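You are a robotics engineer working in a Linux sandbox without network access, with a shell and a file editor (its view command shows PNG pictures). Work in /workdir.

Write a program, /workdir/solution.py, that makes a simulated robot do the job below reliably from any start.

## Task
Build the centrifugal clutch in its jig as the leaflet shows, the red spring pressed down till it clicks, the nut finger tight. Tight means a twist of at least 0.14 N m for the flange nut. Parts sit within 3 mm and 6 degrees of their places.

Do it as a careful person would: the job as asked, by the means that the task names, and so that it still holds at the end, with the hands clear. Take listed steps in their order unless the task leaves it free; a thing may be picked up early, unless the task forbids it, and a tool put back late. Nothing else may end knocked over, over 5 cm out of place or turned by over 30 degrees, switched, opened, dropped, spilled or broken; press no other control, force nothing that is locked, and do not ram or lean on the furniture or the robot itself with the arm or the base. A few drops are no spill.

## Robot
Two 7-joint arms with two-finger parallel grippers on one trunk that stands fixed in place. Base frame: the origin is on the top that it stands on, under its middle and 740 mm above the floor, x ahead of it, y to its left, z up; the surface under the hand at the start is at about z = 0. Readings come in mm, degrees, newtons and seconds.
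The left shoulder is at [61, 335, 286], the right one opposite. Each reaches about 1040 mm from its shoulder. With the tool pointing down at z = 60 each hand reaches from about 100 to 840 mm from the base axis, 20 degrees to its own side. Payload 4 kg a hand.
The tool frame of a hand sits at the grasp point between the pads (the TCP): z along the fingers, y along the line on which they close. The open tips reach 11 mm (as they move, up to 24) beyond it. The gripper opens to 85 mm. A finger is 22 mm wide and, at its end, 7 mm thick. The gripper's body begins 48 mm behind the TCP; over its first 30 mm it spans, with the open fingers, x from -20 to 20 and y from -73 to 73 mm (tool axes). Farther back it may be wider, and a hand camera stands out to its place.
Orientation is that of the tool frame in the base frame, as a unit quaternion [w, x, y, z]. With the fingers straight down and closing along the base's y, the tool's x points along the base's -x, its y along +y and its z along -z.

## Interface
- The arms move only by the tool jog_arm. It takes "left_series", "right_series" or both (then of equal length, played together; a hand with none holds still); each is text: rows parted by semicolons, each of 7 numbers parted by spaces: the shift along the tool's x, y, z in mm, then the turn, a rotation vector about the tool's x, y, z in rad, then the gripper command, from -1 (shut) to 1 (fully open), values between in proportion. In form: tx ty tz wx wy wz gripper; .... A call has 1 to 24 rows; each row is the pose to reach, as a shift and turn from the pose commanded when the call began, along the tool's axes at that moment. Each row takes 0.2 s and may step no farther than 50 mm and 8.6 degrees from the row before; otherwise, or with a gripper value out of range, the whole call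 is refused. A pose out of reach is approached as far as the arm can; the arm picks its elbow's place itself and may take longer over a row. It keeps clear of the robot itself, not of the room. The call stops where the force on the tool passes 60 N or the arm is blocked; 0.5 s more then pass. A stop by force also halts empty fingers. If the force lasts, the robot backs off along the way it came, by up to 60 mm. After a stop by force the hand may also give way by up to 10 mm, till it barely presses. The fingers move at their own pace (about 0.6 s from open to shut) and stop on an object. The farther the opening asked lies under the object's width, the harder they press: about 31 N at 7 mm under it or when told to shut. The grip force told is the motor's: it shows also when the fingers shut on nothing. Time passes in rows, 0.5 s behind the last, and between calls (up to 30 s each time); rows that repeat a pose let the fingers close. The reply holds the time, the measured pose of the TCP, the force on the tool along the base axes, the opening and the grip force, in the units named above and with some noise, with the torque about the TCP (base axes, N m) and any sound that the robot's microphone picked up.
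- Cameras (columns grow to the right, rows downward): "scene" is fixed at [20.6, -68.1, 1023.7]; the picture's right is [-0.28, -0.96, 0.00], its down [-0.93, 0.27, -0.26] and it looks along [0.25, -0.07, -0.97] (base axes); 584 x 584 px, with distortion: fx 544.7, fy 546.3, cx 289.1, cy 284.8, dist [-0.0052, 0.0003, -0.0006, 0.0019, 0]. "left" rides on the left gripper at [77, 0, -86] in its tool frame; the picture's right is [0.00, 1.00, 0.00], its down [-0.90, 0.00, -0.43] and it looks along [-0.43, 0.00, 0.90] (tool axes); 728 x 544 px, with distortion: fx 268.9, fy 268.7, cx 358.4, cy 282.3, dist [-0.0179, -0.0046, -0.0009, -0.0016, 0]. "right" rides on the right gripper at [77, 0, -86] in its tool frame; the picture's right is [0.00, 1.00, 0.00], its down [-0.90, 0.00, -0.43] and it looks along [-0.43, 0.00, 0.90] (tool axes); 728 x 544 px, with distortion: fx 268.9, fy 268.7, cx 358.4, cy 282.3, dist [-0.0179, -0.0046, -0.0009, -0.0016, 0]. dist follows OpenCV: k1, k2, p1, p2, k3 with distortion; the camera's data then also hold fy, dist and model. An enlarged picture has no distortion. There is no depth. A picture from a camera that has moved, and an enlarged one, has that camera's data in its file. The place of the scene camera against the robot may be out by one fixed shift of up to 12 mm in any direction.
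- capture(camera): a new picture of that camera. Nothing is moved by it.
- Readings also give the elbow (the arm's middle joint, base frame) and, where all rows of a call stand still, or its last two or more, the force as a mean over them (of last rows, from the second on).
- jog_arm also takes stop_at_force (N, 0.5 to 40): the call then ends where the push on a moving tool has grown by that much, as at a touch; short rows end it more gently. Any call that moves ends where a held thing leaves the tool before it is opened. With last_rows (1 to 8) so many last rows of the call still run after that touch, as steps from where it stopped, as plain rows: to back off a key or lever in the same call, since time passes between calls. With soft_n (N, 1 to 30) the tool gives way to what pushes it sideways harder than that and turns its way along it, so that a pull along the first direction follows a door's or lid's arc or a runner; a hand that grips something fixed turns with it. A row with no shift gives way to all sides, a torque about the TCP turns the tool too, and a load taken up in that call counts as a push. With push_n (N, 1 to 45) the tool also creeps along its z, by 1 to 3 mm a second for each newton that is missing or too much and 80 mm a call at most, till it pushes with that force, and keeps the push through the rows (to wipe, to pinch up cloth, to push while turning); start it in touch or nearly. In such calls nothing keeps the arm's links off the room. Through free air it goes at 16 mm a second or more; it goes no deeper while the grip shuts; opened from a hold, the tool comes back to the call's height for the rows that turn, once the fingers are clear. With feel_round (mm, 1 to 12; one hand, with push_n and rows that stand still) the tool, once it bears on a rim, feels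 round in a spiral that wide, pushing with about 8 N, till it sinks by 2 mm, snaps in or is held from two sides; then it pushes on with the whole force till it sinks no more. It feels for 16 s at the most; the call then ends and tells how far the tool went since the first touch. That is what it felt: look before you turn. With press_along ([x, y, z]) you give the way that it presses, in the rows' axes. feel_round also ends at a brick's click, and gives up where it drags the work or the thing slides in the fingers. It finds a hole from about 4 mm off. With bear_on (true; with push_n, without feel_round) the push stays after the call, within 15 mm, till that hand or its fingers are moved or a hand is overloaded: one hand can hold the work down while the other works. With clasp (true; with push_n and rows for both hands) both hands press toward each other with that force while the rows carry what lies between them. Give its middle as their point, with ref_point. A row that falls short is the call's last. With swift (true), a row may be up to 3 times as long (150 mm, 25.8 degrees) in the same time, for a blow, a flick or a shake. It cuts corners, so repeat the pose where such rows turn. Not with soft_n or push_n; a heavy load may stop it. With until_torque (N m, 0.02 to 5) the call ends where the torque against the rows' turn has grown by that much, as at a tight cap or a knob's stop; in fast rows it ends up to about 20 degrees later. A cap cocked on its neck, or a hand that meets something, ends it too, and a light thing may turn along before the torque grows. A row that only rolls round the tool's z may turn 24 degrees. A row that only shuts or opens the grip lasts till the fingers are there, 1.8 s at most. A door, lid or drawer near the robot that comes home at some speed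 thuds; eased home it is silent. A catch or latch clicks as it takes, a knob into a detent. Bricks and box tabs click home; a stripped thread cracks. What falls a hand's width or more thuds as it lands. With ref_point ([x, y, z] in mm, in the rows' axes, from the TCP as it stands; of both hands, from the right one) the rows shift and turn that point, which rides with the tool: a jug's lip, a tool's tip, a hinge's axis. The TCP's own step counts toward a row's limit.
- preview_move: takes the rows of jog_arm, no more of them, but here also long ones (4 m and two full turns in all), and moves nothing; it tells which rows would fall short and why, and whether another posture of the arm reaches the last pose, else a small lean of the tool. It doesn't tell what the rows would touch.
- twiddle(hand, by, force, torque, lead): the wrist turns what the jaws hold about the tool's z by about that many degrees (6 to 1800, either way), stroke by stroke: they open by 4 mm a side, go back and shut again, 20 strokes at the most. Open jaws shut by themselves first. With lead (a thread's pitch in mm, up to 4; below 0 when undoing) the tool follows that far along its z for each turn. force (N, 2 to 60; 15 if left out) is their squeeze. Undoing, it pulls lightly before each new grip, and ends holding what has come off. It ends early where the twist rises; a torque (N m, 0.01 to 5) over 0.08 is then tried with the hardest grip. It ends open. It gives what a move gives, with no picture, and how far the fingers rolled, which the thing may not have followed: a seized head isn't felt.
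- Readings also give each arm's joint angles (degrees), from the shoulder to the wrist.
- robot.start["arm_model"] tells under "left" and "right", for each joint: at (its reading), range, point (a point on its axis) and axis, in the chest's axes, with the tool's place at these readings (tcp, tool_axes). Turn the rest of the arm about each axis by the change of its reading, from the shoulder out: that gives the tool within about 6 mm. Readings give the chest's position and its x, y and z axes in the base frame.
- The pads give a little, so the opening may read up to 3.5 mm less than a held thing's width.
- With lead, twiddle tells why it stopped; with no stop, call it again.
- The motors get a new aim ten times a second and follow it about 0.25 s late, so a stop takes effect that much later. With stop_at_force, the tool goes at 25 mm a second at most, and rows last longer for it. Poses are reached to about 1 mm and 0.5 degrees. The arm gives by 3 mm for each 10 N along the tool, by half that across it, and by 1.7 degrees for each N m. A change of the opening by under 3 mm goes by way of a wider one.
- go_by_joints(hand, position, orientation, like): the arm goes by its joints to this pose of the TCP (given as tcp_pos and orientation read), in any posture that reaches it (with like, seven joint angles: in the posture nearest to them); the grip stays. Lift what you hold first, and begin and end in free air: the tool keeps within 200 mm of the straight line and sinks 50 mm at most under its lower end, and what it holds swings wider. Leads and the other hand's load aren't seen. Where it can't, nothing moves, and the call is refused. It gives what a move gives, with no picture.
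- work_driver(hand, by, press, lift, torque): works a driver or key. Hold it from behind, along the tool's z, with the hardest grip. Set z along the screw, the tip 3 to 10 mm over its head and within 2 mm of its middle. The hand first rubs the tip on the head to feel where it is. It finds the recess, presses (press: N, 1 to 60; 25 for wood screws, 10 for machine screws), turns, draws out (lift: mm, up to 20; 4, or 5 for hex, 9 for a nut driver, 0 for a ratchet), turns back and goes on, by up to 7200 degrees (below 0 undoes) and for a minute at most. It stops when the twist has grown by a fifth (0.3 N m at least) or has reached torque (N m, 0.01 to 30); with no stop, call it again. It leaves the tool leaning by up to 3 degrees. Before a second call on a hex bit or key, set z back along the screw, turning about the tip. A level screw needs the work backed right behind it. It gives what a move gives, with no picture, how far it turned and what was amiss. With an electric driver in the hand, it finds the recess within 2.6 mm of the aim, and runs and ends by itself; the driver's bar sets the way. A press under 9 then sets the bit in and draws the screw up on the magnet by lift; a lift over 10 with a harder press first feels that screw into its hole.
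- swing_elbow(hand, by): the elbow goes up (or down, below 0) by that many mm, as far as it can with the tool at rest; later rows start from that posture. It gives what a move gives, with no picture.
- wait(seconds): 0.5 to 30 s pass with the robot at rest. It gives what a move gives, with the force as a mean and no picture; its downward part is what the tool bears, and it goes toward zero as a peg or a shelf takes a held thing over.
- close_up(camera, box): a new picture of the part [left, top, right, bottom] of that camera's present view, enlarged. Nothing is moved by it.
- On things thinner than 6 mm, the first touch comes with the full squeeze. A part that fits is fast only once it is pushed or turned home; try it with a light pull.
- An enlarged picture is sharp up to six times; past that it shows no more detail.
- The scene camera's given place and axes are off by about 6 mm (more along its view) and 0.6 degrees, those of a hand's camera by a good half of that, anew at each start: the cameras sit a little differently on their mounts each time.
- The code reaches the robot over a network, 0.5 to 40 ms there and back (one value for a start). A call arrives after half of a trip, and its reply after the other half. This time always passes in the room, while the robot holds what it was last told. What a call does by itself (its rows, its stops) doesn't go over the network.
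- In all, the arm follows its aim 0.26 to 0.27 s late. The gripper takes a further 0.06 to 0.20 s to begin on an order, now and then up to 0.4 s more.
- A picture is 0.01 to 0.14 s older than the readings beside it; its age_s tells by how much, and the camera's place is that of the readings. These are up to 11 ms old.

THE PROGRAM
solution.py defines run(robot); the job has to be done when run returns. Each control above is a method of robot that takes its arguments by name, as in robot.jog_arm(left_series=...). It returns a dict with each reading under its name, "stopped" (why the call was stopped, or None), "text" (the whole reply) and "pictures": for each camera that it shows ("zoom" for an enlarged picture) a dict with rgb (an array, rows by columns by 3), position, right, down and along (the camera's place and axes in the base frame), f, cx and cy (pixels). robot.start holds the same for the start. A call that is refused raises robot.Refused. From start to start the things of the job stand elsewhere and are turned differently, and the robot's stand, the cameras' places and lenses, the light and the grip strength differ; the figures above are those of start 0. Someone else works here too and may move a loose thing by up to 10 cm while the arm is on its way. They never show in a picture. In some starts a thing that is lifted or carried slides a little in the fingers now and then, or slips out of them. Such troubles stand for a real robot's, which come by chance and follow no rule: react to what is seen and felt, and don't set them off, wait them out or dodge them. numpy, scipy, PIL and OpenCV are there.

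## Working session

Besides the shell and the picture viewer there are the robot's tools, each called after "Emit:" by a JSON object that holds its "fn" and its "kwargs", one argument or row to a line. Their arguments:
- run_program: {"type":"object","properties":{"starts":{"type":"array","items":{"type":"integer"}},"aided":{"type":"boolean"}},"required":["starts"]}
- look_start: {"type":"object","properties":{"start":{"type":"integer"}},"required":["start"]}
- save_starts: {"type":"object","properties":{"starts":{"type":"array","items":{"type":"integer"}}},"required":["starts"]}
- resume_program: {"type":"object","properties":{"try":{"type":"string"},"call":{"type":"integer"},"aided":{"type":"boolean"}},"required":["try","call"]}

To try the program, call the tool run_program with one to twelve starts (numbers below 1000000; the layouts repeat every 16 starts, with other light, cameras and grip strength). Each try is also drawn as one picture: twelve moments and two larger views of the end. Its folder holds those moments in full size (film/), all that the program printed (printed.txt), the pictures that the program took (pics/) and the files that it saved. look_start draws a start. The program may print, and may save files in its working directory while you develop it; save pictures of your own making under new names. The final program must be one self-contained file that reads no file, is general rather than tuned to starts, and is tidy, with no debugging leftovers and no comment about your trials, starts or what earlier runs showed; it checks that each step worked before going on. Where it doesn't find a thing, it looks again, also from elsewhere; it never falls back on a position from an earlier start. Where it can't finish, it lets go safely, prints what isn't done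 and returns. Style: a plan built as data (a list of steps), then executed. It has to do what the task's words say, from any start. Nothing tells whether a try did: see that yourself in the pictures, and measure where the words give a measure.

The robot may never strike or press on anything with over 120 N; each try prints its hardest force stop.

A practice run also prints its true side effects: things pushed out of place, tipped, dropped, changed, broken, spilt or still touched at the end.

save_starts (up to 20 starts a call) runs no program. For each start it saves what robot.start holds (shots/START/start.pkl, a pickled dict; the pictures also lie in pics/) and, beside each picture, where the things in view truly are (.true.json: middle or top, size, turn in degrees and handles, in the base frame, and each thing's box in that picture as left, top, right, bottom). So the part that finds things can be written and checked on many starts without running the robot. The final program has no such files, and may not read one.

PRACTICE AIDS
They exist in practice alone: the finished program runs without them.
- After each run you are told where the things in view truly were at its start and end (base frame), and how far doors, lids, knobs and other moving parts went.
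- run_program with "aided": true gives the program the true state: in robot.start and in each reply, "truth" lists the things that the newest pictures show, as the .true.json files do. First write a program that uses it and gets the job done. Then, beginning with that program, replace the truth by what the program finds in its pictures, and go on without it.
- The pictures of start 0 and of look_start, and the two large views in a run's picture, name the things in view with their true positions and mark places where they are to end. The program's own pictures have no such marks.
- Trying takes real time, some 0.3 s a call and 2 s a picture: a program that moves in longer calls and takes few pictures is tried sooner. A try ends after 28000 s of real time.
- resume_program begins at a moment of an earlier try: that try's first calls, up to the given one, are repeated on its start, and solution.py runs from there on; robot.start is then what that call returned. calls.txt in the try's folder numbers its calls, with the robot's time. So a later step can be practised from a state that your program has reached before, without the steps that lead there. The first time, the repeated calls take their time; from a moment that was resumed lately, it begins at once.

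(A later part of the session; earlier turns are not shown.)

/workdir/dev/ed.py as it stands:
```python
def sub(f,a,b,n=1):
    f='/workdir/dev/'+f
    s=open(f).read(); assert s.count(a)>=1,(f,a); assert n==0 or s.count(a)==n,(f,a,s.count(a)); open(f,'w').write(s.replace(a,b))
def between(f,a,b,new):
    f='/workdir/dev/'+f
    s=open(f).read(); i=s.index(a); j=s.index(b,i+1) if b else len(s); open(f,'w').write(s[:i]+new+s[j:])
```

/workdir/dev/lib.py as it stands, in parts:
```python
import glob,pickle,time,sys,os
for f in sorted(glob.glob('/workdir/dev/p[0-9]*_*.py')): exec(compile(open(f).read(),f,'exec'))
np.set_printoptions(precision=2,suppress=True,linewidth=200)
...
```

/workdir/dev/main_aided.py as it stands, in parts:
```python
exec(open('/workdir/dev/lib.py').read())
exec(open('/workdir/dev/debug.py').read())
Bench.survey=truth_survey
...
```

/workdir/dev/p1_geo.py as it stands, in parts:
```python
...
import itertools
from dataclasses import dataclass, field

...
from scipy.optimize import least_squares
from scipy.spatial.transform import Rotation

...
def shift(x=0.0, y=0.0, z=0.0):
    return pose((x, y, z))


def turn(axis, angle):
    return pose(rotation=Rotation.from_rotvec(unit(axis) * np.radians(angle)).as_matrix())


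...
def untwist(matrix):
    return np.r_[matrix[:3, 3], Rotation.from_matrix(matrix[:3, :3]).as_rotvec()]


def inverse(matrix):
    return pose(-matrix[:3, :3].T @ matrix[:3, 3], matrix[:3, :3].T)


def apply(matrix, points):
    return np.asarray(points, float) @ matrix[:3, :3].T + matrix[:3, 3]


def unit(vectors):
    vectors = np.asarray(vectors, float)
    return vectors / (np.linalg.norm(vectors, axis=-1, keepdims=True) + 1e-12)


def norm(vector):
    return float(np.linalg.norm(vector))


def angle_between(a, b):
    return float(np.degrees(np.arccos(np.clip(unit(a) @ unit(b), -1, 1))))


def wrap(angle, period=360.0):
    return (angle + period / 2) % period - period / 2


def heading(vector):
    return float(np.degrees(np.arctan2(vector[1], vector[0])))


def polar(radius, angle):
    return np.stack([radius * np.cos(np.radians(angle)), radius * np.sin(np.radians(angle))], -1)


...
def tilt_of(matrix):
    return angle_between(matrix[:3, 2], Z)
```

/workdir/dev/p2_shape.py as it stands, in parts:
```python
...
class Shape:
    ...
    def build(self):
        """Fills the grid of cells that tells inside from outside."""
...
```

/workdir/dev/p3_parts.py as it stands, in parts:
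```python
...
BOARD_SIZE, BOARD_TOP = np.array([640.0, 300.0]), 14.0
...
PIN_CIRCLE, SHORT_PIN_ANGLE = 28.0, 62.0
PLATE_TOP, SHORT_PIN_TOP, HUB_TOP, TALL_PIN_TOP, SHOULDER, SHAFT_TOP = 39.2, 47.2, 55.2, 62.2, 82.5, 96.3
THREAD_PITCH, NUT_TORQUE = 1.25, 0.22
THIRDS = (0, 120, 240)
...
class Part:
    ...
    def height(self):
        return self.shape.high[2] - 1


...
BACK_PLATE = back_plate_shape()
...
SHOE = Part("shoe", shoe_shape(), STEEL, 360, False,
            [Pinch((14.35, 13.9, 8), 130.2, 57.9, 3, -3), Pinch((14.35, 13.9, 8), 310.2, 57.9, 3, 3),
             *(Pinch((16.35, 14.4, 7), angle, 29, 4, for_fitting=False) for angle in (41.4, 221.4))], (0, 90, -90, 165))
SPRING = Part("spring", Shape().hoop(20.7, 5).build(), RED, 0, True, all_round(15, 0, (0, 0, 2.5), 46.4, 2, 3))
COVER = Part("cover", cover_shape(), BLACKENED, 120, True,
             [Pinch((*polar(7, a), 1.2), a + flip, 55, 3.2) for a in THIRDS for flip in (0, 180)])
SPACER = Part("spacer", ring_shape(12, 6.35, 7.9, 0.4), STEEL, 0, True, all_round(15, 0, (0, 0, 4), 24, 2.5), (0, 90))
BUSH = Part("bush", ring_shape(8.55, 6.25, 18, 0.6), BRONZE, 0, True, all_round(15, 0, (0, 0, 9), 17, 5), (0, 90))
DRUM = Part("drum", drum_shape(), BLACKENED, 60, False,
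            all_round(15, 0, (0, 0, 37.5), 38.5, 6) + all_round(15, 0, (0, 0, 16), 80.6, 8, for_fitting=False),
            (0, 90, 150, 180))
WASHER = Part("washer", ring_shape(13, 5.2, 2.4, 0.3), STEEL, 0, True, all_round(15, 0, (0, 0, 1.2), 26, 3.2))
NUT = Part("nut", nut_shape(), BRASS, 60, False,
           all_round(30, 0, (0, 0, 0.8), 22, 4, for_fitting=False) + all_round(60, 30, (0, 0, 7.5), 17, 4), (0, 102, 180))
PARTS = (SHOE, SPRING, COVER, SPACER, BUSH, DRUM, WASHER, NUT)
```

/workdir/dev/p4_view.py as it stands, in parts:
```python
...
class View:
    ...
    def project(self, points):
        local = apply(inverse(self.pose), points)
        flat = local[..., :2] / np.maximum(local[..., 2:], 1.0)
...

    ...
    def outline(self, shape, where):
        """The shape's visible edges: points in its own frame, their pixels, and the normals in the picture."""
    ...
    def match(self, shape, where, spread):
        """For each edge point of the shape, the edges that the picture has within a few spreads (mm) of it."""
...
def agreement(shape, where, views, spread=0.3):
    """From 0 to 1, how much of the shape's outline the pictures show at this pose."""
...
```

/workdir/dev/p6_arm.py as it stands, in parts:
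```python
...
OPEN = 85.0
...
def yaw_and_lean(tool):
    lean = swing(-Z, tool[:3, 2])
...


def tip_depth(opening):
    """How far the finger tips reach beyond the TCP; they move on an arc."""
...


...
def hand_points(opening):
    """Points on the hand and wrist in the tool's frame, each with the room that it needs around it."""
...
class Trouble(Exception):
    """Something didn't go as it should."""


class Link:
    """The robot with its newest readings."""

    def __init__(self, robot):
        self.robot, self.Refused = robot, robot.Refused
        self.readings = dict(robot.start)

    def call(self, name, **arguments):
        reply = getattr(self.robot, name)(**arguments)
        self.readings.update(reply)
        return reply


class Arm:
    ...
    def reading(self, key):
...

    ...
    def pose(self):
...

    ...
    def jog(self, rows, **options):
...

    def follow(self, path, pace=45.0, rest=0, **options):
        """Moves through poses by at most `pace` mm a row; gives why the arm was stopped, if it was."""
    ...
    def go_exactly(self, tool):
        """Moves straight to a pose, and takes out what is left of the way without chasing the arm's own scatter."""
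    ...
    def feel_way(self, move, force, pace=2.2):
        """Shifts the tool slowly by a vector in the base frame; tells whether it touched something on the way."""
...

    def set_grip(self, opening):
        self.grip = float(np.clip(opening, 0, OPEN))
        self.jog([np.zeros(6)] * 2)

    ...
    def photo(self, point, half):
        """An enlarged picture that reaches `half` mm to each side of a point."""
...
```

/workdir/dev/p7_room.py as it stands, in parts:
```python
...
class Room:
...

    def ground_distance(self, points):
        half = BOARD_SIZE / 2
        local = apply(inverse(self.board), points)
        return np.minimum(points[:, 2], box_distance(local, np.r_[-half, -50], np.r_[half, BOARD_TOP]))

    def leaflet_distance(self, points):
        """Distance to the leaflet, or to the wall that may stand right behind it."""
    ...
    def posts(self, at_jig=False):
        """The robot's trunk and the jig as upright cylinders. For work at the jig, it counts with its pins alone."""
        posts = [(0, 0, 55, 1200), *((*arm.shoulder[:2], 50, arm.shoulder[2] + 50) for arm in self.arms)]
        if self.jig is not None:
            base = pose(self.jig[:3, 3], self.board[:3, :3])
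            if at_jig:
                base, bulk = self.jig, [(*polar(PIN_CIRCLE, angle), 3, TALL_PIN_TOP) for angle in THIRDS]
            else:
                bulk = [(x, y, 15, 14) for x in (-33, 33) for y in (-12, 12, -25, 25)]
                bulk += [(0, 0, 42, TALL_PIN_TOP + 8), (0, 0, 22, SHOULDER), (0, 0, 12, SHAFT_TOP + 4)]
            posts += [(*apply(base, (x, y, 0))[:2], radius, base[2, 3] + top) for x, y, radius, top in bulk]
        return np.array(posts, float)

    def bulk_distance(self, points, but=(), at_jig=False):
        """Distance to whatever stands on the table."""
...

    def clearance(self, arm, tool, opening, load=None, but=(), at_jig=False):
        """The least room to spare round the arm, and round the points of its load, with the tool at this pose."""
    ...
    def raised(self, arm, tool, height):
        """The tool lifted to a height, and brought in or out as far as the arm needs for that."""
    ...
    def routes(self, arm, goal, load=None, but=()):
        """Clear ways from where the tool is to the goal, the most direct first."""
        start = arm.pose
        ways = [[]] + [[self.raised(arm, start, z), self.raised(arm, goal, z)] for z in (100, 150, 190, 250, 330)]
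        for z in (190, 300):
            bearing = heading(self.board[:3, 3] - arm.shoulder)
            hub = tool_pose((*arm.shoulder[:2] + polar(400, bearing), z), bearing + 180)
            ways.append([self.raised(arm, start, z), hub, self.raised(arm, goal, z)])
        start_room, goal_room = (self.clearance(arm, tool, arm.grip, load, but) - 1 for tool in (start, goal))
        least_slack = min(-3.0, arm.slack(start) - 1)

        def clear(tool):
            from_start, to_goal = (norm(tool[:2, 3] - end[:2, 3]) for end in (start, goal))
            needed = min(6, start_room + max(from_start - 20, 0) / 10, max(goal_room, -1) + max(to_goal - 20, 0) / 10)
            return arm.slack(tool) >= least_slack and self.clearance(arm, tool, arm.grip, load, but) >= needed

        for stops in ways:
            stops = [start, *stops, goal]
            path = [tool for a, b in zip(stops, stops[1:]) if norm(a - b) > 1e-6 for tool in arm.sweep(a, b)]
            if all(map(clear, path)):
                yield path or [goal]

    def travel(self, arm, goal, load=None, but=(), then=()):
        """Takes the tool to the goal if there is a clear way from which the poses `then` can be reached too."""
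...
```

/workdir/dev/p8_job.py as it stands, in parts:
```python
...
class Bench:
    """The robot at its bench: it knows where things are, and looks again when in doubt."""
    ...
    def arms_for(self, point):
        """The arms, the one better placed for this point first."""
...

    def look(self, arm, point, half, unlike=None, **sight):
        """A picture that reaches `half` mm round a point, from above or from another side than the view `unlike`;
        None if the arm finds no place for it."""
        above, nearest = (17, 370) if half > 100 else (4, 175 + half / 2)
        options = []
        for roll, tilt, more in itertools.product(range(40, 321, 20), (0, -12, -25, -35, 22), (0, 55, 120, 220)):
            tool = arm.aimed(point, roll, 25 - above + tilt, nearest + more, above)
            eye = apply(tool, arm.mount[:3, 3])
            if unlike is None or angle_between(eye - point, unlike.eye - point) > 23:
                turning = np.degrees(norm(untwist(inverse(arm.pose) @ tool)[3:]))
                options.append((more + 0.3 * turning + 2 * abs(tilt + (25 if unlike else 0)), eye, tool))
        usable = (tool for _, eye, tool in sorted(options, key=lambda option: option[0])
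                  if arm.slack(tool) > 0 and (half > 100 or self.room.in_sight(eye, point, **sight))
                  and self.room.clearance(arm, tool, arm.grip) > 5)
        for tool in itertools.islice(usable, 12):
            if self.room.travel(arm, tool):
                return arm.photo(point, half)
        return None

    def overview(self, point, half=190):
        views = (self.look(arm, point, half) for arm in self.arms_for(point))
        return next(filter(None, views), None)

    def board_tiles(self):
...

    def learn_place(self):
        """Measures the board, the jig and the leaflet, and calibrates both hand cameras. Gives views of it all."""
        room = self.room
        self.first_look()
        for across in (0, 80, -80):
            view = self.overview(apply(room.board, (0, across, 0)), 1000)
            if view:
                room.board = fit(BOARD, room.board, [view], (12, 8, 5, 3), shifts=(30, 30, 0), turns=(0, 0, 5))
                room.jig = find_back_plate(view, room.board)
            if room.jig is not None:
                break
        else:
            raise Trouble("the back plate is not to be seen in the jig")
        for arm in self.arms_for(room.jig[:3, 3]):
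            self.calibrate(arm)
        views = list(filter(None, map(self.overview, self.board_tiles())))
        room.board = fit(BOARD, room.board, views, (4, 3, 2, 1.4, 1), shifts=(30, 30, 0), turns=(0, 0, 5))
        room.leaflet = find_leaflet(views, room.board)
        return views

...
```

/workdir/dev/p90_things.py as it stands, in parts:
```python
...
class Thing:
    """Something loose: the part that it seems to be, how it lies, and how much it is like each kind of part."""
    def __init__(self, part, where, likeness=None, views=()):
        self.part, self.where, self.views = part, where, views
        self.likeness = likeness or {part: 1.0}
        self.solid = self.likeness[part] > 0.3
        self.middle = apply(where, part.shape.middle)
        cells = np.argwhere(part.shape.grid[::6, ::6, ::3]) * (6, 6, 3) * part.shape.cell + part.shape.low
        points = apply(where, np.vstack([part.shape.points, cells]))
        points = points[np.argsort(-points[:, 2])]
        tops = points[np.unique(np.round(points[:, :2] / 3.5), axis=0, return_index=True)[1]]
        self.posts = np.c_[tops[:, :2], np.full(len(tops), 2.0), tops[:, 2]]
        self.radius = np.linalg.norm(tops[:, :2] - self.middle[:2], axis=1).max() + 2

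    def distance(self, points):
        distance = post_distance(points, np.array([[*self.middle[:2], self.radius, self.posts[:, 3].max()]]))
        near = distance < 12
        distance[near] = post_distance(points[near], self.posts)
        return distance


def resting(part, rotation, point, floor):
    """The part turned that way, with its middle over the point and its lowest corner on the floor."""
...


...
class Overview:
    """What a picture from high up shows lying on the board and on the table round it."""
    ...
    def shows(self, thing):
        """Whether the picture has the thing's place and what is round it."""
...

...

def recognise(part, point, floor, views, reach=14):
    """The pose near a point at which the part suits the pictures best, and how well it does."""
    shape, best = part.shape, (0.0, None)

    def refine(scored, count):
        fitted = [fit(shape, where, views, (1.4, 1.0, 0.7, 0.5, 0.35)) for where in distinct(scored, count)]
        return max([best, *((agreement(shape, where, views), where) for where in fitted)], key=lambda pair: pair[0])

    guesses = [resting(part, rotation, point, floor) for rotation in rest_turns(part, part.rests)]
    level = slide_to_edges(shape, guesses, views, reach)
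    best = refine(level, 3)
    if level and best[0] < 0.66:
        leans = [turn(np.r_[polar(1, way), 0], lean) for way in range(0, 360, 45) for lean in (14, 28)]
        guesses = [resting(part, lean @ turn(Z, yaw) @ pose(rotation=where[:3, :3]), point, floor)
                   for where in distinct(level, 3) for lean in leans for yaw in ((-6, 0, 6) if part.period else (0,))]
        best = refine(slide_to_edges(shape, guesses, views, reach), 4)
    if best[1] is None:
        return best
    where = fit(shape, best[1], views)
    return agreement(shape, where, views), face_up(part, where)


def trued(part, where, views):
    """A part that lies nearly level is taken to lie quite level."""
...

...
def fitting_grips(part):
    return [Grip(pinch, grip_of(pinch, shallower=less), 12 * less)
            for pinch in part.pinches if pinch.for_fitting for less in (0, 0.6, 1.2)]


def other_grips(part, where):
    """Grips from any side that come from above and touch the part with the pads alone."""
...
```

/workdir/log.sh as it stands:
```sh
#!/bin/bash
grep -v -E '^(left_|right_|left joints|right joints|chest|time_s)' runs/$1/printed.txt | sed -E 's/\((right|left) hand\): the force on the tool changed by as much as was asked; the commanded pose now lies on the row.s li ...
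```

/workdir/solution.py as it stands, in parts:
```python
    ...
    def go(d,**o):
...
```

```bash
cd /workdir; python3 - <<'EOF'
exec(open('/workdir/dev/ed.py').read())
sub('p3_parts.py','return self.shape.high[2] - 1','return 2 * self.shape.middle[2]')
sub('p90_things.py','self.solid = self.likeness[part] > 0.3','self.solid = self.likeness[part] * part.shape.radius ** 0.5 > 1.45')
sub('p90_things.py','''    def distance(self, points):
''','''    def hope(self, part):
        """How likely it is to be such a part."""
        return self.likeness.get(part, 0) ** 2 / self.likeness[self.part]

    def distance(self, points):
''')
sub('p90_things.py','''def recognise(part, point, floor, views, reach=14):
    """The pose near a point at which the part suits the pictures best, and how well it does."""
    shape, best = part.shape, (0.0, None)

    def refine(scored, count):
''','''def recognise(part, point, floor, views, reach=14, taken=()):
    """How well the part suits the pictures near a point, and at which pose; not at the places that are `taken`."""
    shape, best = part.shape, (0.0, None)

    def refine(scored, count):
        scored = [pair for pair in scored if all(norm(apply(pair[1], shape.middle) - other) > 6 for other in taken)]
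''')
sub('p90_things.py','(0, 0.6, 1.2)]','(0, 0.6, 1.2, 1.8)]')
sub('p6_arm.py','''        self.readings = dict(robot.start)
''','''        self.readings = dict(robot.start)
        self.clicks = 0
''')
sub('p6_arm.py','''        self.readings.update(reply)
''','''        self.readings.update(reply)
        self.clicks += any("heard" in line and ("snap" in line or "click" in line) for line in reply["text"].splitlines())
''')
sub('p6_arm.py','''    def set_grip(self, opening):''','''    def bear_down(self, force, rows=8, **options):
        """Presses straight down on what the tool touches."""
        return self.jog([np.zeros(6)] * rows, push_n=force, press_along=(-self.pose[2, :3]).tolist(), **options)

    def set_grip(self, opening):''')
sub('p7_room.py','''                base, bulk = self.jig, [(*polar(PIN_CIRCLE, angle), 3, TALL_PIN_TOP) for angle in THIRDS]
''','''                base, bulk = self.jig, [(*polar(PIN_CIRCLE, angle), 3, TALL_PIN_TOP) for angle in THIRDS]
                bulk.append((0, 0, 36, PLATE_TOP))
''')
sub('p7_room.py','it counts with its pins alone','it counts with plate and pins alone')
sub('p7_room.py','''    def ground_distance(''','''    def over_jig(self, point):
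        return norm(point[:2] - self.jig[:2, 3]) < 48

    def ground_distance(''')
sub('p7_room.py','''        ways = [[]] + [[self.raised(arm, start, z), self.raised(arm, goal, z)] for z in (100, 150, 190, 250, 330)]
''','''        ways = [[]] if norm(start[:2, 3] - goal[:2, 3]) < 60 else []
        ways += [[self.raised(arm, start, z), self.raised(arm, goal, z)] for z in (100, 150, 190, 250, 330)]
''')
sub('p8_job.py','''        options = []
        for roll''','''        arm.grip, options = OPEN, []
        for roll''')
sub('p8_job.py','''    def overview(self''','''    def two_views(self, point, half, **sight):
        """Pictures of a point from two sides, or none."""
        views = []
        for arm in self.arms_for(point):
            while view := self.look(arm, point, half, views[0] if views else None, **sight):
                views.append(view)
                if len(views) == 2:
                    return views
        return []

    def overview(self''')
sub('p8_job.py','''    def learn_place(self):''','''    def table_tiles(self):
        tiles = [(-330, 280), (-450, 60), (-430, -200), (-220, -280), (0, -280), (220, -280), (430, -200), (450, 60), (330, 280)]
        return apply(self.room.board, np.c_[tiles, np.zeros(len(tiles))])

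    def learn_place(self):''')
EOF
cat > dev/p91_hands.py <<'EOF'


# ---------------------------------------------------------------- finding, taking and putting down

@dataclass
class Way:
    """How to take a part and where it is to go. Once it is taken, `held` is its pose in the tool's frame."""
    arm: Arm
    part: Part
    grip: Grip
    opening: float
    goal: np.ndarray
    to_jig: bool
    held: np.ndarray = None

    @property
    def width(self):
        return self.grip.pinch.width

    @property
    def load(self):
        return apply(self.held, self.part.shape.corners[::7])

    @property
    def holds(self):
        return self.arm.grip < self.width and -4.5 < self.arm.opening - self.width < 2.9

    def check_hold(self):
        if not self.holds:
            raise Trouble(f"the {self.part.name} is not in the fingers")


class Finder(Bench):
    """Keeps track of the loose parts, and of those that are on the back plate."""
    SURE = 0.5

    def __init__(self, robot):
        super().__init__(robot)
        self.wanted = PARTS
        self.doubts = []
        self.stack = []

    def screens(self):
        return [(BACK_PLATE, self.room.jig), *((part.shape, self.room.jig @ place) for part, place in self.stack)]

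    def survey(self, views):
        """Brings the list of loose things up to date with views from high up."""
        sights = [Overview(view, self.room) for view in views if view]
        self.room.marks = np.vstack([self.room.marks, *(sight.marks for sight in sights)])
        things = [thing for thing in self.room.things if not any(sight.shows(thing) for sight in sights)]
        things += [thing for sight in sights for thing in sight.things(self.wanted)]
        self.room.things = []
        for thing in sorted(things, key=lambda thing: -thing.likeness[thing.part]):
            if all(norm(thing.middle[:2] - other.middle[:2]) > max(12, 0.5 * other.radius) for other in self.room.things):
                self.room.things.append(thing)
        self.note_survey(sights)

    def inspect(self, thing, part):
        """Looks at a thing from two sides, and gives what it proves to be; None if it is no part."""
        kinds = [kind for kind, score in thing.likeness.items() if score > 0.5 * thing.likeness[part]]
        point, at_jig = thing.middle, self.room.over_jig(thing.middle)
        views = self.two_views(point, max(kind.shape.radius for kind in kinds) + 26, but=[thing], at_jig=at_jig)
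        if not views:
            return None
        self.room.things.remove(thing)
        floor = point[2] - part.height / 2 if at_jig else self.room.floor(point)
        found = {kind: recognise(kind, point, floor, views) for kind in kinds}
        kind = max(kinds, key=lambda kind: found[kind][0])
        self.note("inspect", kind, {k.name: round(v[0], 2) for k, v in found.items()}, found[kind][1], views)
        if found[kind][0] < self.SURE:
            return None
        self.room.things.append(Thing(kind, trued(kind, found[kind][1], views), views=views))
        return self.room.things[-1]

    def search_jig(self, part):
        """A part that has fallen on the jig or close beside it, or None."""
        point = apply(self.room.jig, (0, 0, 50))
        views = self.two_views(point, 85, at_jig=True)
        taken = [apply(self.room.jig @ place, kind.shape.middle) for kind, place in self.stack]
        found = [recognise(part, point, BOARD_TOP + floor, views, 60, taken) for floor in (10, 55) if views]
        score, where = max(found, key=lambda pair: pair[0], default=(0.0, None))
        self.note("onjig", part, score, where, views)
        if score < self.SURE + 0.05:
            return None
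        self.room.things.append(Thing(part, where, views=views))
        return self.room.things[-1]

    def find(self, part):
        """A loose part of this kind, just looked at. The search begins where there is doubt, and widens."""
        doubts, self.doubts = self.doubts, []
        near_jig = any(norm(doubt[:2] - self.room.jig[:2, 3]) < 100 for doubt in doubts)
        searches = [(doubts, 0.22, near_jig), (self.board_tiles(), 0.1, True),
                    (self.table_tiles(), 0.1, False), (self.board_tiles()[::-1], 0.02, True)]
        for places, least, jig_too in searches:
            self.survey([self.overview(place) for place in places])
            tried = []
            while hopes := [thing for thing in self.room.things if thing.hope(part) > least
                            and all(norm(thing.middle - place) > 12 for place in tried)]:
                thing = max(hopes, key=lambda thing: thing.hope(part))
                tried.append(thing.middle)
                found = self.inspect(thing, part)
                if found and found.part is part:
                    return found
                if thing.solid and not found:
                    self.survey([self.overview(thing.middle)])
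            if found := jig_too and self.search_jig(part):
                return found
        raise Lost(f"no {part.name} is to be seen")


class Hands(Finder):
    """Takes loose parts and puts them down."""

    def __init__(self, robot):
        super().__init__(robot)
        self.carried = None
        self.failed_grasps = []

    def room_to_take(self, arm, thing, grip, least):
        """The opening with which the hand gets round the thing with this grip, or None."""
        tool = thing.where @ grip.tool
        before = tool @ shift(z=-30)
        if min(arm.slack(tool), arm.slack(before)) < 0:
            return None
        if any(norm(tool[:3, 3] - other[:3, 3]) < 15 and abs(tool[:3, 1] @ other[:3, 1]) > 0.93
               and tool[:3, 2] @ other[:3, 2] > 0.98 for other in self.failed_grasps[-2:]):
            return None
        sight = dict(but=[thing], at_jig=self.room.over_jig(thing.middle))
        if self.room.clearance(arm, tool, grip.pinch.width, **sight) >= least:
            for extra in (14, 9, 5):
                opening = min(grip.pinch.width + extra, OPEN)
                if all(self.room.clearance(arm, t, opening, **sight) >= least for t in (tool, before)):
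                    return opening
        return None

    def ways_to_jig(self, thing, seats, least):
        """Ways that take the part straight to one of its seats."""
        options = [(grip.cost + 30 * rank - min(arm.slack(thing.where @ grip.tool), 30)
                    + 0.05 * np.degrees(norm(untwist(inverse(arm.pose) @ thing.where @ grip.tool)[3:])), arm, grip)
                   for rank, arm in enumerate(self.arms_for(thing.middle)) for grip in fitting_grips(thing.part)]
        for _, arm, grip in sorted(options, key=lambda option: option[0]):
            opening = self.room_to_take(arm, thing, grip, least)
            seat = opening and self.best_seat(arm, thing.part, grip, seats)
            if seat is not None:
                yield Way(arm, thing.part, grip, opening, seat, True)

    def best_seat(self, arm, part, grip, seats):
        """The seat at which a hand with this grip has most room, for the nut also to turn; None if it has none."""
        best = (-np.inf, None)
        for seat in seats:
            tool = seat @ grip.tool
            tools = [tool @ turn(Z, roll) for roll in ((0, 40, 80, 120, 155) if part is NUT else (0,))]
            slack = min(map(arm.slack, [shift(z=SHAFT_TOP + 28 - seat[2, 3]) @ tool, *tools]))
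            if slack > 0:
                room = min(self.room.clearance(arm, t, min(grip.pinch.width + 7, OPEN), at_jig=True) for t in tools)
                turning = np.degrees(norm(untwist(inverse(arm.pose) @ tool)[3:]))
                score = 20 * min(room, 2.5) + min(slack, 30) - 0.05 * turning
                if room > 0 and score > best[0]:
                    best = (score, seat)
        return best[1]

    def free_spots(self, but=()):
        """Places on the board with room all round, the best first."""
        grid = [(x, y, BOARD_TOP) for x in range(-240, 241, 20) for y in range(-100, 101, 20)]
        spots = apply(self.room.board, grid)
        room = np.minimum(self.room.bulk_distance(spots, but), cKDTree(self.room.marks).query(spots[:, :2])[0] + 4)
        cost = np.linalg.norm(spots - self.room.jig[:3, 3], axis=1) / 8 - np.minimum(room, 80) - 3 * np.minimum(room, 50)
        cost -= np.minimum(self.room.leaflet_distance(spots), 150) / 4
        chosen = []
        for spot in spots[np.argsort(cost)]:
            if len(chosen) < 4 and all(norm(spot - other) > 70 for other in chosen):
                chosen.append(spot)
        return chosen

    def ways_to_spot(self, thing, least):
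        """Ways that lay the part down afresh: upright if that can be done, else on a side nearer to upright."""
        part, spots = thing.part, self.free_spots([thing])
        grips = other_grips(part, thing.where)
        for rest in (rest for rest in part.rests if rest == 0 or 0 < rest < tilt_of(thing.where) - 40):
            options = []
            for grip, sign in itertools.product(grips, (1, -1) if rest else (1,)):
                tipped = turn(grip.tool[:3, 1], sign * rest)
                slant = angle_between((tipped @ grip.tool)[:3, 2], -Z)
                if slant < 62 and (rest == 0 or part is not SHOE or grip.pinch.for_fitting):
                    options += [(grip.cost + 0.3 * slant + 30 * rank, arm, grip, tipped)
                                for rank, arm in enumerate(self.arms_for(thing.middle))]
            for _, arm, grip, tipped in sorted(options, key=lambda option: option[0]):
                opening = self.room_to_take(arm, thing, grip, least)
                goal = opening and self.best_spot(arm, part, grip, tipped, spots, [thing])
                if goal is not None:
                    yield Way(arm, part, grip, opening, goal, False)

    def best_spot(self, arm, part, grip, tipped, spots, but=()):
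        """Where, and turned how, the part is best laid down; None if the hand has no room for it."""
        for spot in spots:
            goals = [resting(part, turn(Z, yaw) @ tipped, spot, BOARD_TOP) for yaw in range(0, 360, 30)]
            for goal in sorted(goals, key=lambda goal: -arm.slack(goal @ grip.tool))[:5]:
                tool = shift(z=2.5) @ goal @ grip.tool
                openings = (grip.pinch.width, min(grip.pinch.width + 12, OPEN))
                if min(arm.slack(tool), arm.slack(shift(z=60) @ tool)) > 5 and all(
                        self.room.clearance(arm, tool, opening, but=but) > 0 for opening in openings):
                    return goal
        return None

    def ways(self, thing, seats):
        """Ways to take a thing: those with room to spare first, and of them those that go straight to the jig."""
        thin = thing.part.height < 6
        for least in (-1.0 if thin else 0.0, -1.8, -4.0):
            if tilt_of(thing.where) < 45:
                yield from itertools.islice(self.ways_to_jig(thing, seats, least), 5)
            yield from itertools.islice(self.ways_to_spot(thing, least), 8)

    def come_over(self, thing, seats):
        """Chooses a way, brings the hand over the thing and measures it once more."""
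        part = thing.part
        for way in self.ways(thing, seats):
            tool = thing.where @ way.grip.tool
            way.arm.grip = way.opening
            if self.room.travel(way.arm, shift(z=12) @ tool @ shift(z=-22), but=[thing], then=[tool]):
                break
        else:
            self.failed_grasps.clear()
            raise Trouble(f"neither hand can get at the {part.name}")
        view = way.arm.photo(thing.middle, part.shape.radius + 14)
        seen = fit(part.shape, thing.where, [view], shifts=(1, 1, 0.3), turns=(0.5, 0.5, 2))
        score = agreement(part.shape, seen, [view])
        self.note("before", part, f"{way.arm.name} jig={way.to_jig} open={way.opening} {yaw_and_lean(tool)} {score:.2f}", seen, [view])
        if score < self.SURE - 0.12:
            raise Trouble(f"the {part.name} is no longer where it was")
        views = [*thing.views, view]
        return way, trued(part, fit(part.shape, seen, views, FINE[2:]), views)

    def take(self, thing, seats):
        """Takes a part and lifts it; gives the way that was chosen."""
        self.doubts = [thing.middle]
        way, where = self.come_over(thing, seats)
        arm, tool = way.arm, where @ way.grip.tool
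        tips = apply(tool, hand_points(round(way.width))[:30, :3])
        on_floor = self.room.ground_distance(tips).min() < 1.0
        self.room.things.remove(thing)
        self.carried, way.held = way, inverse(way.grip.tool)
        self.failed_grasps.append(tool)
        arm.go_exactly(tool @ shift(z=-22))
        closing = tip_depth(way.width) - tip_depth(way.opening)
        ahead = (tool[:3, 3] - arm.pose[:3, 3]) @ tool[:3, 2] + on_floor * (closing + 3)
        touched = arm.feel_way(ahead * tool[:3, 2], 4)
        short = (tool[:3, 3] - arm.pose[:3, 3]) @ tool[:3, 2]
        self.say("   descent", touched, round(short, 2), on_floor, arm.reading("contact_force"), untwist(inverse(tool) @ arm.pose)[:3])
        if touched and short > 2.5:
            raise Trouble(f"the fingers met something beside the {way.part.name}")
        if on_floor and closing > 1.5:
            arm.jog([(0, 0, 0.8 - closing, 0, 0, 0)])
        arm.set_grip(way.width - 10)
        way.held = inverse(arm.pose) @ where
        way.held[1, 3] -= apply(way.held, way.grip.pinch.point)[1]
        self.say("   closed", arm.opening, way.width, arm.reading("gripper_force"), arm.reading("contact_force"))
        way.check_hold()
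        if arm.feel_way(8 * Z, 20, pace=4):
            self.let_go(way)
            raise Trouble(f"the {way.part.name} doesn't come up")
        self.back_off(way)
        way.check_hold()
        self.doubts, self.failed_grasps = [], []
        return way

    def back_off(self, way):
        """Draws the hand back and up, till it and its load are clear of the table's things and of the shaft."""
        arm = way.arm
        back = arm.pose @ shift(z=-12)
        lowest = apply(back, np.vstack([(0, 0, 24), *(way.load if way.holds else ())]))[:, 2].min()
        top = BOARD_TOP + SHAFT_TOP + 12 if self.room.over_jig(back[:3, 3]) else 0
        arm.follow([back, shift(z=max(33, top - lowest)) @ back], pace=15)

    def let_go(self, way, extra=7):
        way.arm.set_grip(max(way.width + extra, way.arm.opening))
        self.carried = None
        self.back_off(way)

    def see_in_hand(self, way):
        """Measures how the part sits in the fingers. One picture tells little of its distance, so that is changed
        only if the part has plainly slid."""
        part, shape = way.part, way.part.shape
        view = way.arm.photo(apply(way.arm.pose @ way.held, shape.middle), shape.radius + 20)
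        view.screens += self.screens()
        axes, felt = view.tool[:3, :3], view.tool @ way.held
        starts = [felt] + [pose(axes @ (x, 0, z)) @ felt for x, z in ((4, 0), (-4, 0), (0, 5))]
        free = [fit(shape, start, [view], COARSE + FINE, shifts=(4, 0.4, 4), turns=(1, 8, 6), axes=axes) for start in starts]
        free = max(free, key=lambda where: agreement(shape, where, [view]))
        middle, ray = apply(felt, shape.middle), unit(apply(felt, shape.middle) - view.eye)
        spin = heading((inverse(felt) @ free)[:3, 0])
        spun = felt @ shift(*shape.middle) @ turn(Z, spin) @ shift(*-shape.middle)
        kept = fit(shape, spun, [view], shifts=(0.6, 0.4, 0.1), turns=(0.2, 0.3, 1.5), axes=axes)
        across = norm(np.cross(apply(free, shape.middle) - middle, ray))
        tipped = angle_between(free[:3, 2], felt[:3, 2])
        scores = [agreement(shape, where, [view]) for where in (kept, free)]
        slid = (across > 1.2 or tipped > 3) and scores[1] > scores[0] + 0.03
        self.say("   in hand", np.round(scores, 2), f"across {across:.1f} tipped {tipped:.1f} spin {spin:.1f} slid {slid}", *(axes.T @ (apply(w, shape.middle) - middle) for w in (kept, free)), way.arm.opening)
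        if max(scores) > 0.35:
            way.held = inverse(view.tool) @ (free if slid else kept)
        self.note("held", part, "", view.tool @ way.held, [view])

    def carry(self, way, where, then):
        """Takes the held part to a pose from which it can go on to another, and looks at it there."""
        if not self.room.travel(way.arm, where @ inverse(way.held), way.load, then=[then @ inverse(way.held)]):
            raise Trouble(f"there is no clear way for the {way.part.name}")
        way.check_hold()
        self.see_in_hand(way)

    def lay_down(self, way):
        """Lays a held part on its free spot."""
        arm = way.arm
        self.carry(way, shift(z=25) @ way.goal, way.goal)
        arm.go_exactly(shift(z=10) @ way.goal @ inverse(way.held))
        arm.feel_way(-14 * Z, 3, pace=1.5)
        way.check_hold()
        self.room.things.append(Thing(way.part, arm.pose @ way.held))
        self.let_go(way, 12)

    def recover(self):
        """Gets the hand clear after a trouble. A part that it still holds is laid down."""
        way = self.carried
        if way is None:
            return
        try:
            if way.holds:
                self.back_off(way)
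                tipped = pose(rotation=way.goal[:3, :3])
                way.goal = self.best_spot(way.arm, way.part, way.grip, tipped, self.free_spots())
                way.to_jig = False
                if way.goal is not None:
                    return self.lay_down(way)
        except (Trouble, self.link.Refused) as trouble:
            print(f"Laying the {way.part.name} down: {trouble}.")
        if way.holds:
            way.arm.feel_way(-apply(way.arm.pose, way.load)[:, 2].min() * Z, 4, pace=5)
        self.doubts = [way.arm.pose[:3, 3] * (1, 1, 0)]
        self.let_go(way)
EOF
cat > dev/p92_build.py <<'EOF'


# ---------------------------------------------------------------- building

@dataclass
class Step:
    """One part to fit. Heights are those of its underside over the board: `seat` when it is home, `entry` where it
    meets its pin or the shaft. It is on once it is less than `on` over its seat. `turns` are the ways it may face,
    and `finish` names what is done to it then."""
    name: str
    part: Part
    seat: float
    entry: float
    on: float
    turns: tuple
    finish: str = "release"


class Builder(Hands):
    """Carries out the steps of a plan."""
    ROUNDS = 12

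    def seats(self, step):
        taken = [heading(place[:3, 0]) for part, place in self.stack if part is step.part]
        return [self.room.jig @ turn(Z, yaw) @ shift(z=step.seat) for yaw in step.turns
                if all(abs(wrap(yaw - other)) > 30 for other in taken)]

    def do(self, step):
        """Fits one part, and tries again when something goes wrong."""
        for _ in range(self.ROUNDS):
            way = None
            try:
                way = self.take(self.find(step.part), self.seats(step))
                if not way.to_jig:
                    self.lay_down(way)
                    continue
                self.put_on(step, way)
                if self.confirm(step, way, getattr(self, step.finish)(way), felt_on=True):
                    return
            except (Trouble, self.link.Refused) as trouble:
                print(f"{step.name}: {trouble}.")
                self.recover()
                fell_on = way and way.to_jig and self.room.over_jig(way.arm.pose[:3, 3])
                if fell_on and self.confirm(step, way, step.finish == "release", felt_on=False):
                    return
        raise Lost(f"the {step.name} doesn't go on")

    def see_pins(self, way):
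        """Measures the back plate with the camera of the hand that is over it."""
        view = way.arm.photo(apply(self.room.jig, (0, 0, 65)), 50)
        view.screens += self.screens()[1:] + [(way.part.shape, view.tool @ way.held)]
        jig = fit(BACK_PLATE, self.room.jig, [view], shifts=(1, 1, 0), turns=(0, 0, 2))
        self.say("   jig", untwist(inverse(self.room.jig) @ jig) * [1, 1, 1, 57, 57, 57], agreement(BACK_PLATE, jig, [view]))
        if agreement(BACK_PLATE, jig, [view]) > 0.42:
            way.goal = jig @ inverse(self.room.jig) @ way.goal
            self.room.jig = jig

    def put_on(self, step, way):
        """Lowers the held part on its pins or on the shaft, feeling round for them if it bears on their ends."""
        arm = way.arm

        def part_at(height):
            return shift(z=height - step.seat) @ way.goal

        def gap():
            way.check_hold()
            return apply(arm.pose @ way.held, way.part.shape.middle)[2] - apply(way.goal, way.part.shape.middle)[2]

        for spiral in (3, 4, 6):
            self.carry(way, part_at(SHAFT_TOP + 14), way.goal)
            if self.room.clearance(arm, way.goal @ inverse(way.held), way.width, at_jig=True) < -2.5:
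                raise Trouble(f"the {way.part.name} has slid too far in the fingers")
            if step.turns == THIRDS:
                self.see_pins(way)
            for height in sorted({SHAFT_TOP + 6, step.entry + 3} if step.entry < SHAFT_TOP else {SHAFT_TOP + 3})[::-1]:
                arm.go_exactly(part_at(height) @ inverse(way.held))
            touched = arm.feel_way(-(gap() + 2) * Z, 5)
            self.say("   down", touched, round(gap(), 2), arm.reading("contact_force"), untwist(inverse(part_at(step.seat + gap()) @ inverse(way.held)) @ arm.pose) * [1, 1, 1, 57, 57, 57])
            for _ in range(2):
                if gap() > step.on:
                    reply = arm.bear_down(8, rows=2, feel_round=spiral)
                    self.say("   round", round(gap(), 2), reply["text"])
            if gap() < step.on:
                return
            self.back_off(way)
        raise Trouble(f"the {way.part.name} doesn't slide on")

    def release(self, way):
        self.let_go(way)
        return True

    def press(self, way):
        """Presses the spring down; tells whether it clicked."""
        clicks = self.link.clicks
        for force in (30, 42):
            if self.link.clicks == clicks:
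                reply = way.arm.bear_down(force)
                self.say("   press", force, reply["text"])
        self.let_go(way)
        return self.link.clicks > clicks

    def screw(self, way):
        """Runs the nut down its thread; tells whether it is tight."""
        arm, twisted = way.arm, 0.0
        self.carried = None
        for _ in range(5):
            reply = self.link.call("twiddle", hand=arm.name, by=1800, lead=THREAD_PITCH, torque=NUT_TORQUE)
            self.say("   twiddle", reply["text"])
            if reply["stopped"]:
                break
        for _ in range(3):
            if twisted < 0.8 * NUT_TORQUE:
                arm.set_grip(way.width - 10)
                roll = 15 if arm.slack(arm.pose @ turn(Z, 15)) > -18 else 0
                reply = arm.jog([(0, 0, 0, 0, 0, np.radians(roll) * k / 15) for k in range(1, 16)], until_torque=NUT_TORQUE)
                twisted = abs(arm.reading("wrist_torque")[2])
                self.say("   twist", twisted, reply["text"])
        arm.set_grip(way.width + 10)
        self.let_go(way, 10)
        return twisted > 0.14

    def seen_at(self, part, seat):
        """How the part lies at its seat or over it; None if it isn't seen there."""
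        shape = part.shape
        views = self.two_views(apply(seat, shape.middle), shape.radius + 20, at_jig=True)
        for view in views:
            view.screens += self.screens()
        best = (0.42, None)
        for height in (0, 4, 8, 13) if views else ():
            where = fit(shape, shift(z=height) @ seat, views, COARSE[1:] + FINE, shifts=(2, 2, 3), turns=(5, 5, 4))
            score = agreement(shape, where, views)
            self.say("   seen", height, round(score, 2), apply(where, shape.middle) - apply(seat, shape.middle), round(tilt_of(where), 1), round(heading((inverse(seat) @ where)[:3, 0]), 1))
            if score - 0.05 * (height > 0) > best[0]:
                best = (score, where)
        self.note("seated", part, best[0], best[1], views)
        return best[1]

    def confirm(self, step, way, fast, felt_on):
        """Checks that the part is home and fast, and goes back to it if not. Tells whether the step is done."""
        part, seat = step.part, way.goal
        for last in (False, False, True):
            where = self.seen_at(part, seat)
            if where is None and not felt_on:
                return False
            where = seat if where is None else where
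            off = apply(where, part.shape.middle) - apply(seat, part.shape.middle)
            if fast and norm(off) < (2.8 if last else 2.0) and tilt_of(where) < (5.5 if last else 4):
                self.stack.append((part, inverse(self.room.jig) @ seat))
                self.doubts = []
                return True
            if last or norm(off[:2]) > 4:
                break
            print(f"{step.name}: it isn't home yet.")
            self.come_back(way, shift(z=off[2]) @ seat)
            fast = getattr(self, step.finish)(way)
        self.room.things.append(Thing(part, where))
        self.doubts = []
        return False

    def come_back(self, way, where):
        """Brings the fingers round the nut again, or their tips down on any other part."""
        arm, tool = way.arm, where @ way.grip.tool
        arm.grip = way.width + 10 if way.part is NUT else max(way.width - 7, 13.5)
        if not self.room.travel(arm, shift(z=max(BOARD_TOP + SHAFT_TOP + 38 - tool[2, 3], 30)) @ tool, then=[tool]):
            raise Trouble(f"there is no way back to the {way.part.name}")
        arm.go_exactly(shift(z=22) @ tool)
        arm.feel_way(-22 * Z, 5)
        if way.part is not NUT:
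            arm.bear_down(8)

    def clear_hands(self):
        self.recover()
        for arm in self.arms:
            arm.grip = OPEN
            if norm(arm.pose[:3, 3] - arm.home[:3, 3]) > 15:
                self.room.travel(arm, arm.home)


ANY_TURN = tuple(range(0, 360, 15))
PLAN = [
    Step("first shoe", SHOE, PLATE_TOP, TALL_PIN_TOP, 6.3, THIRDS),
    Step("second shoe", SHOE, PLATE_TOP, TALL_PIN_TOP, 6.3, THIRDS),
    Step("third shoe", SHOE, PLATE_TOP, TALL_PIN_TOP, 6.3, THIRDS),
    Step("red spring", SPRING, 49.3, TALL_PIN_TOP, 2.5, ANY_TURN, "press"),
    Step("cover", COVER, HUB_TOP, SHAFT_TOP, 4, THIRDS),
    Step("spacer", SPACER, 57.6, SHAFT_TOP, 3, ANY_TURN),
    Step("bush", BUSH, 65.5, SHAFT_TOP, 3, ANY_TURN),
    Step("drum", DRUM, 40.0, SHAFT_TOP - 25, 3, ANY_TURN),
    Step("washer", WASHER, 83.5, SHAFT_TOP, 5, ANY_TURN),
    Step("flange nut", NUT, 86.0, SHAFT_TOP, 9, ANY_TURN, "screw"),
]


def run(robot):
    builder, todo = Builder(robot), list(PLAN)
    try:
        builder.survey(builder.learn_place())
        while todo:
            builder.wanted = [part for part in PARTS if any(step.part is part for step in todo)]
            builder.say("==", todo[0].name)
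            builder.do(todo[0])
            print(f"Done: {todo.pop(0).name}.")
    except (Trouble, Lost, robot.Refused) as trouble:
        print(f"Stopped, as {trouble}. Not done: {', '.join(step.name for step in todo)}.")
    try:
        builder.clear_hands()
    except (Trouble, robot.Refused) as trouble:
        print(f"The hands aren't parked: {trouble}.")
EOF
python3 - <<'EOF'
exec(open('/workdir/dev/ed.py').read())
sub('p6_arm.py','''class Link:''','''class Lost(Exception):
    """The job can't be finished."""


class Link:''')
sub('p6_arm.py',"Something didn't go as it should.","Something didn't go as it should, but may be tried again.")
sub('p1_geo.py','from scipy.spatial.transform','from scipy.spatial import cKDTree\nfrom scipy.spatial.transform')
sub('p1_geo.py','import dataclass, field','import dataclass')
EOF
cat > dev/debug.py <<'EOF'
import re,traceback
T0=time.time()
def draw(view,items):
    im=view.rgb.copy()
    for sh,wh in items:
        _,px,_=view.outline(sh,wh)
        for p in px: cv2.circle(im,(int(round(p[0]*16)),int(round(p[1]*16))),14,(0,255,255),-1,cv2.LINE_AA,4)
    return im
def dump(v): return {k:x for k,x in v.__dict__.items() if k not in('tones','screens')}
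COUNT=[0];CALLS=[0]
def tdump(t): return (t.part.name,t.where,{p.name:v for p,v in t.likeness.items()})
def state(self):
    room=self.room
    return dict(board=room.board,jig=room.jig,leaflet=room.leaflet,marks=room.marks,things=[tdump(t) for t in room.things],home=[a.home for a in self.arms],corr=[a.correction for a in self.arms],told=[(a.told_mount,a.lever) for a in self.arms],stack=[(p.name,w) for p,w in self.stack],grip=[a.grip for a in self.arms],readings={k:v for k,v in self.link.readings.items() if k not in('pictures','truth')},lens=[{k:(v if k!='rgb' else v.shape) for k,v in a.lens.items()} for a in self.arms])
def restore(self,S):
    P={p.name:p for p in PARTS};room=self.room
    room.board,room.jig,room.leaflet,room.marks=S['board'],S['jig'],S['leaflet'],S['marks']
    room.things=[Thing(P[n],w,{P[k]:v for k,v in L.items()}) for n,w,L in S['things']]
    for k,a in enumerate(self.arms):
        a.home=S['home'][k];a.correction=S['corr'][k];a.told_mount,a.lever=S['told'][k];a.grip=S['grip'][k]
    self.stack=[(P[n],w) for n,w in S['stack']]
def note(self,what,part,text,where,views):
    COUNT[0]+=1
    mid=None if where is None else apply(where,part.shape.middle).round(1)
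    print(f'{COUNT[0]:3d} c{CALLS[0]} t{time.time()-T0:.0f} {what} {part.name} {text} at',mid,'tilt',None if where is None else round(tilt_of(where),1))
    if not views: return
    ims=[draw(v,[] if where is None else [(part.shape,where)]) for v in views]
    h=min(i.shape[0] for i in ims)
    cv2.imwrite(f'n{COUNT[0]:03d}_{what}_{part.name}.jpg',np.hstack([i[:h] for i in ims])[...,::-1])
    pickle.dump(dict(views=[dump(v) for v in views],where=where,part=part.name,state=state(self)),open(f'n{COUNT[0]:03d}_{what}_{part.name}.pkl','wb'))
def note_survey(self,sights):
    if not sights: return
    COUNT[0]+=1
    print(f'{COUNT[0]:3d} c{CALLS[0]} t{time.time()-T0:.0f} survey {len(sights)}:','; '.join(f'{t.part.name} {t.likeness[t.part]:.2f} {t.middle.round().astype(int)}' for t in self.room.things if t.likeness[t.part]>0.2))
    ims=[]
    for o in sights:
        v=o.view;im=v.rgb.copy()
        for t in self.room.things:
            p=v.project(t.middle)
            if v.shows(p): cv2.putText(im,f'{t.part.name[:4]}{t.likeness[t.part]:.2f}',(int(p[0])-30,int(p[1])-20),0,0.55,(255,255,0),2)
        ims.append(cv2.resize(im,(728,544)))
    while len(ims)>1 and len(ims)%3: ims.append(ims[0]*0)
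    cv2.imwrite(f'n{COUNT[0]:03d}_survey.jpg',np.vstack([np.hstack(ims[k:k+3]) for k in range(0,len(ims),3)])[...,::-1])
    pickle.dump(dict(views=[dump(o.view) for o in sights],state=state(self)),open(f'n{COUNT[0]:03d}_survey.pkl','wb'))
def say(self,*a):
    a=[' | '.join(l for l in x.splitlines() if not re.match(r'(left|right)_(tcp|orient|joint|elbow|gripper|contact)|chest|time_s',l)) if isinstance(x,str) else (np.round(x,2) if isinstance(x,(np.ndarray,float)) else x) for x in a]
    print(*a,f'c{CALLS[0]}')
    if a[0]=='==': pickle.dump(state(self),open(f'state{CALLS[0]:04d}.pkl','wb'))
Bench.note=note;Bench.note_survey=note_survey;Bench.say=say
_call=Link.call
def call(self,name,**a):
    r=_call(self,name,**a);CALLS[0]+=1
    for l in r['text'].splitlines():
        if 'heard' in l: print('   !!',l,f'c{CALLS[0]}')
    if r.get('stopped') and 'as much as was asked' not in r['stopped']: print('   !!',name,r['stopped'],f'c{CALLS[0]}')
    return r
Link.call=call
EOF
cat > build.py <<'EOF'
"""python3 build.py dev|final [extra.py]  -> solution.py (a snapshot, so that dev files may change during a run)"""
import glob,sys,re
src=''.join(open(f).read() for f in sorted(glob.glob('/workdir/dev/p[0-9]*_*.py')))
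if sys.argv[1]=='dev':
    src+='\nimport pickle,time,sys,os\nnp.set_printoptions(precision=2,suppress=True,linewidth=250)\n'+open('/workdir/dev/debug.py').read()
    for f in sys.argv[2:]: src+='\n'+open(f).read()
else:
    src=re.sub(r'^ *(self|builder)\.(say|note|note_survey)\(.*\n','',src,flags=re.M)
open('/workdir/solution.py','w').write(src)
compile(src,'solution.py','exec')
EOF
python3 build.py dev; python3 -m pyflakes solution.py 2>&1 | head
```

```text
python3.13: No module named pyflakes
```

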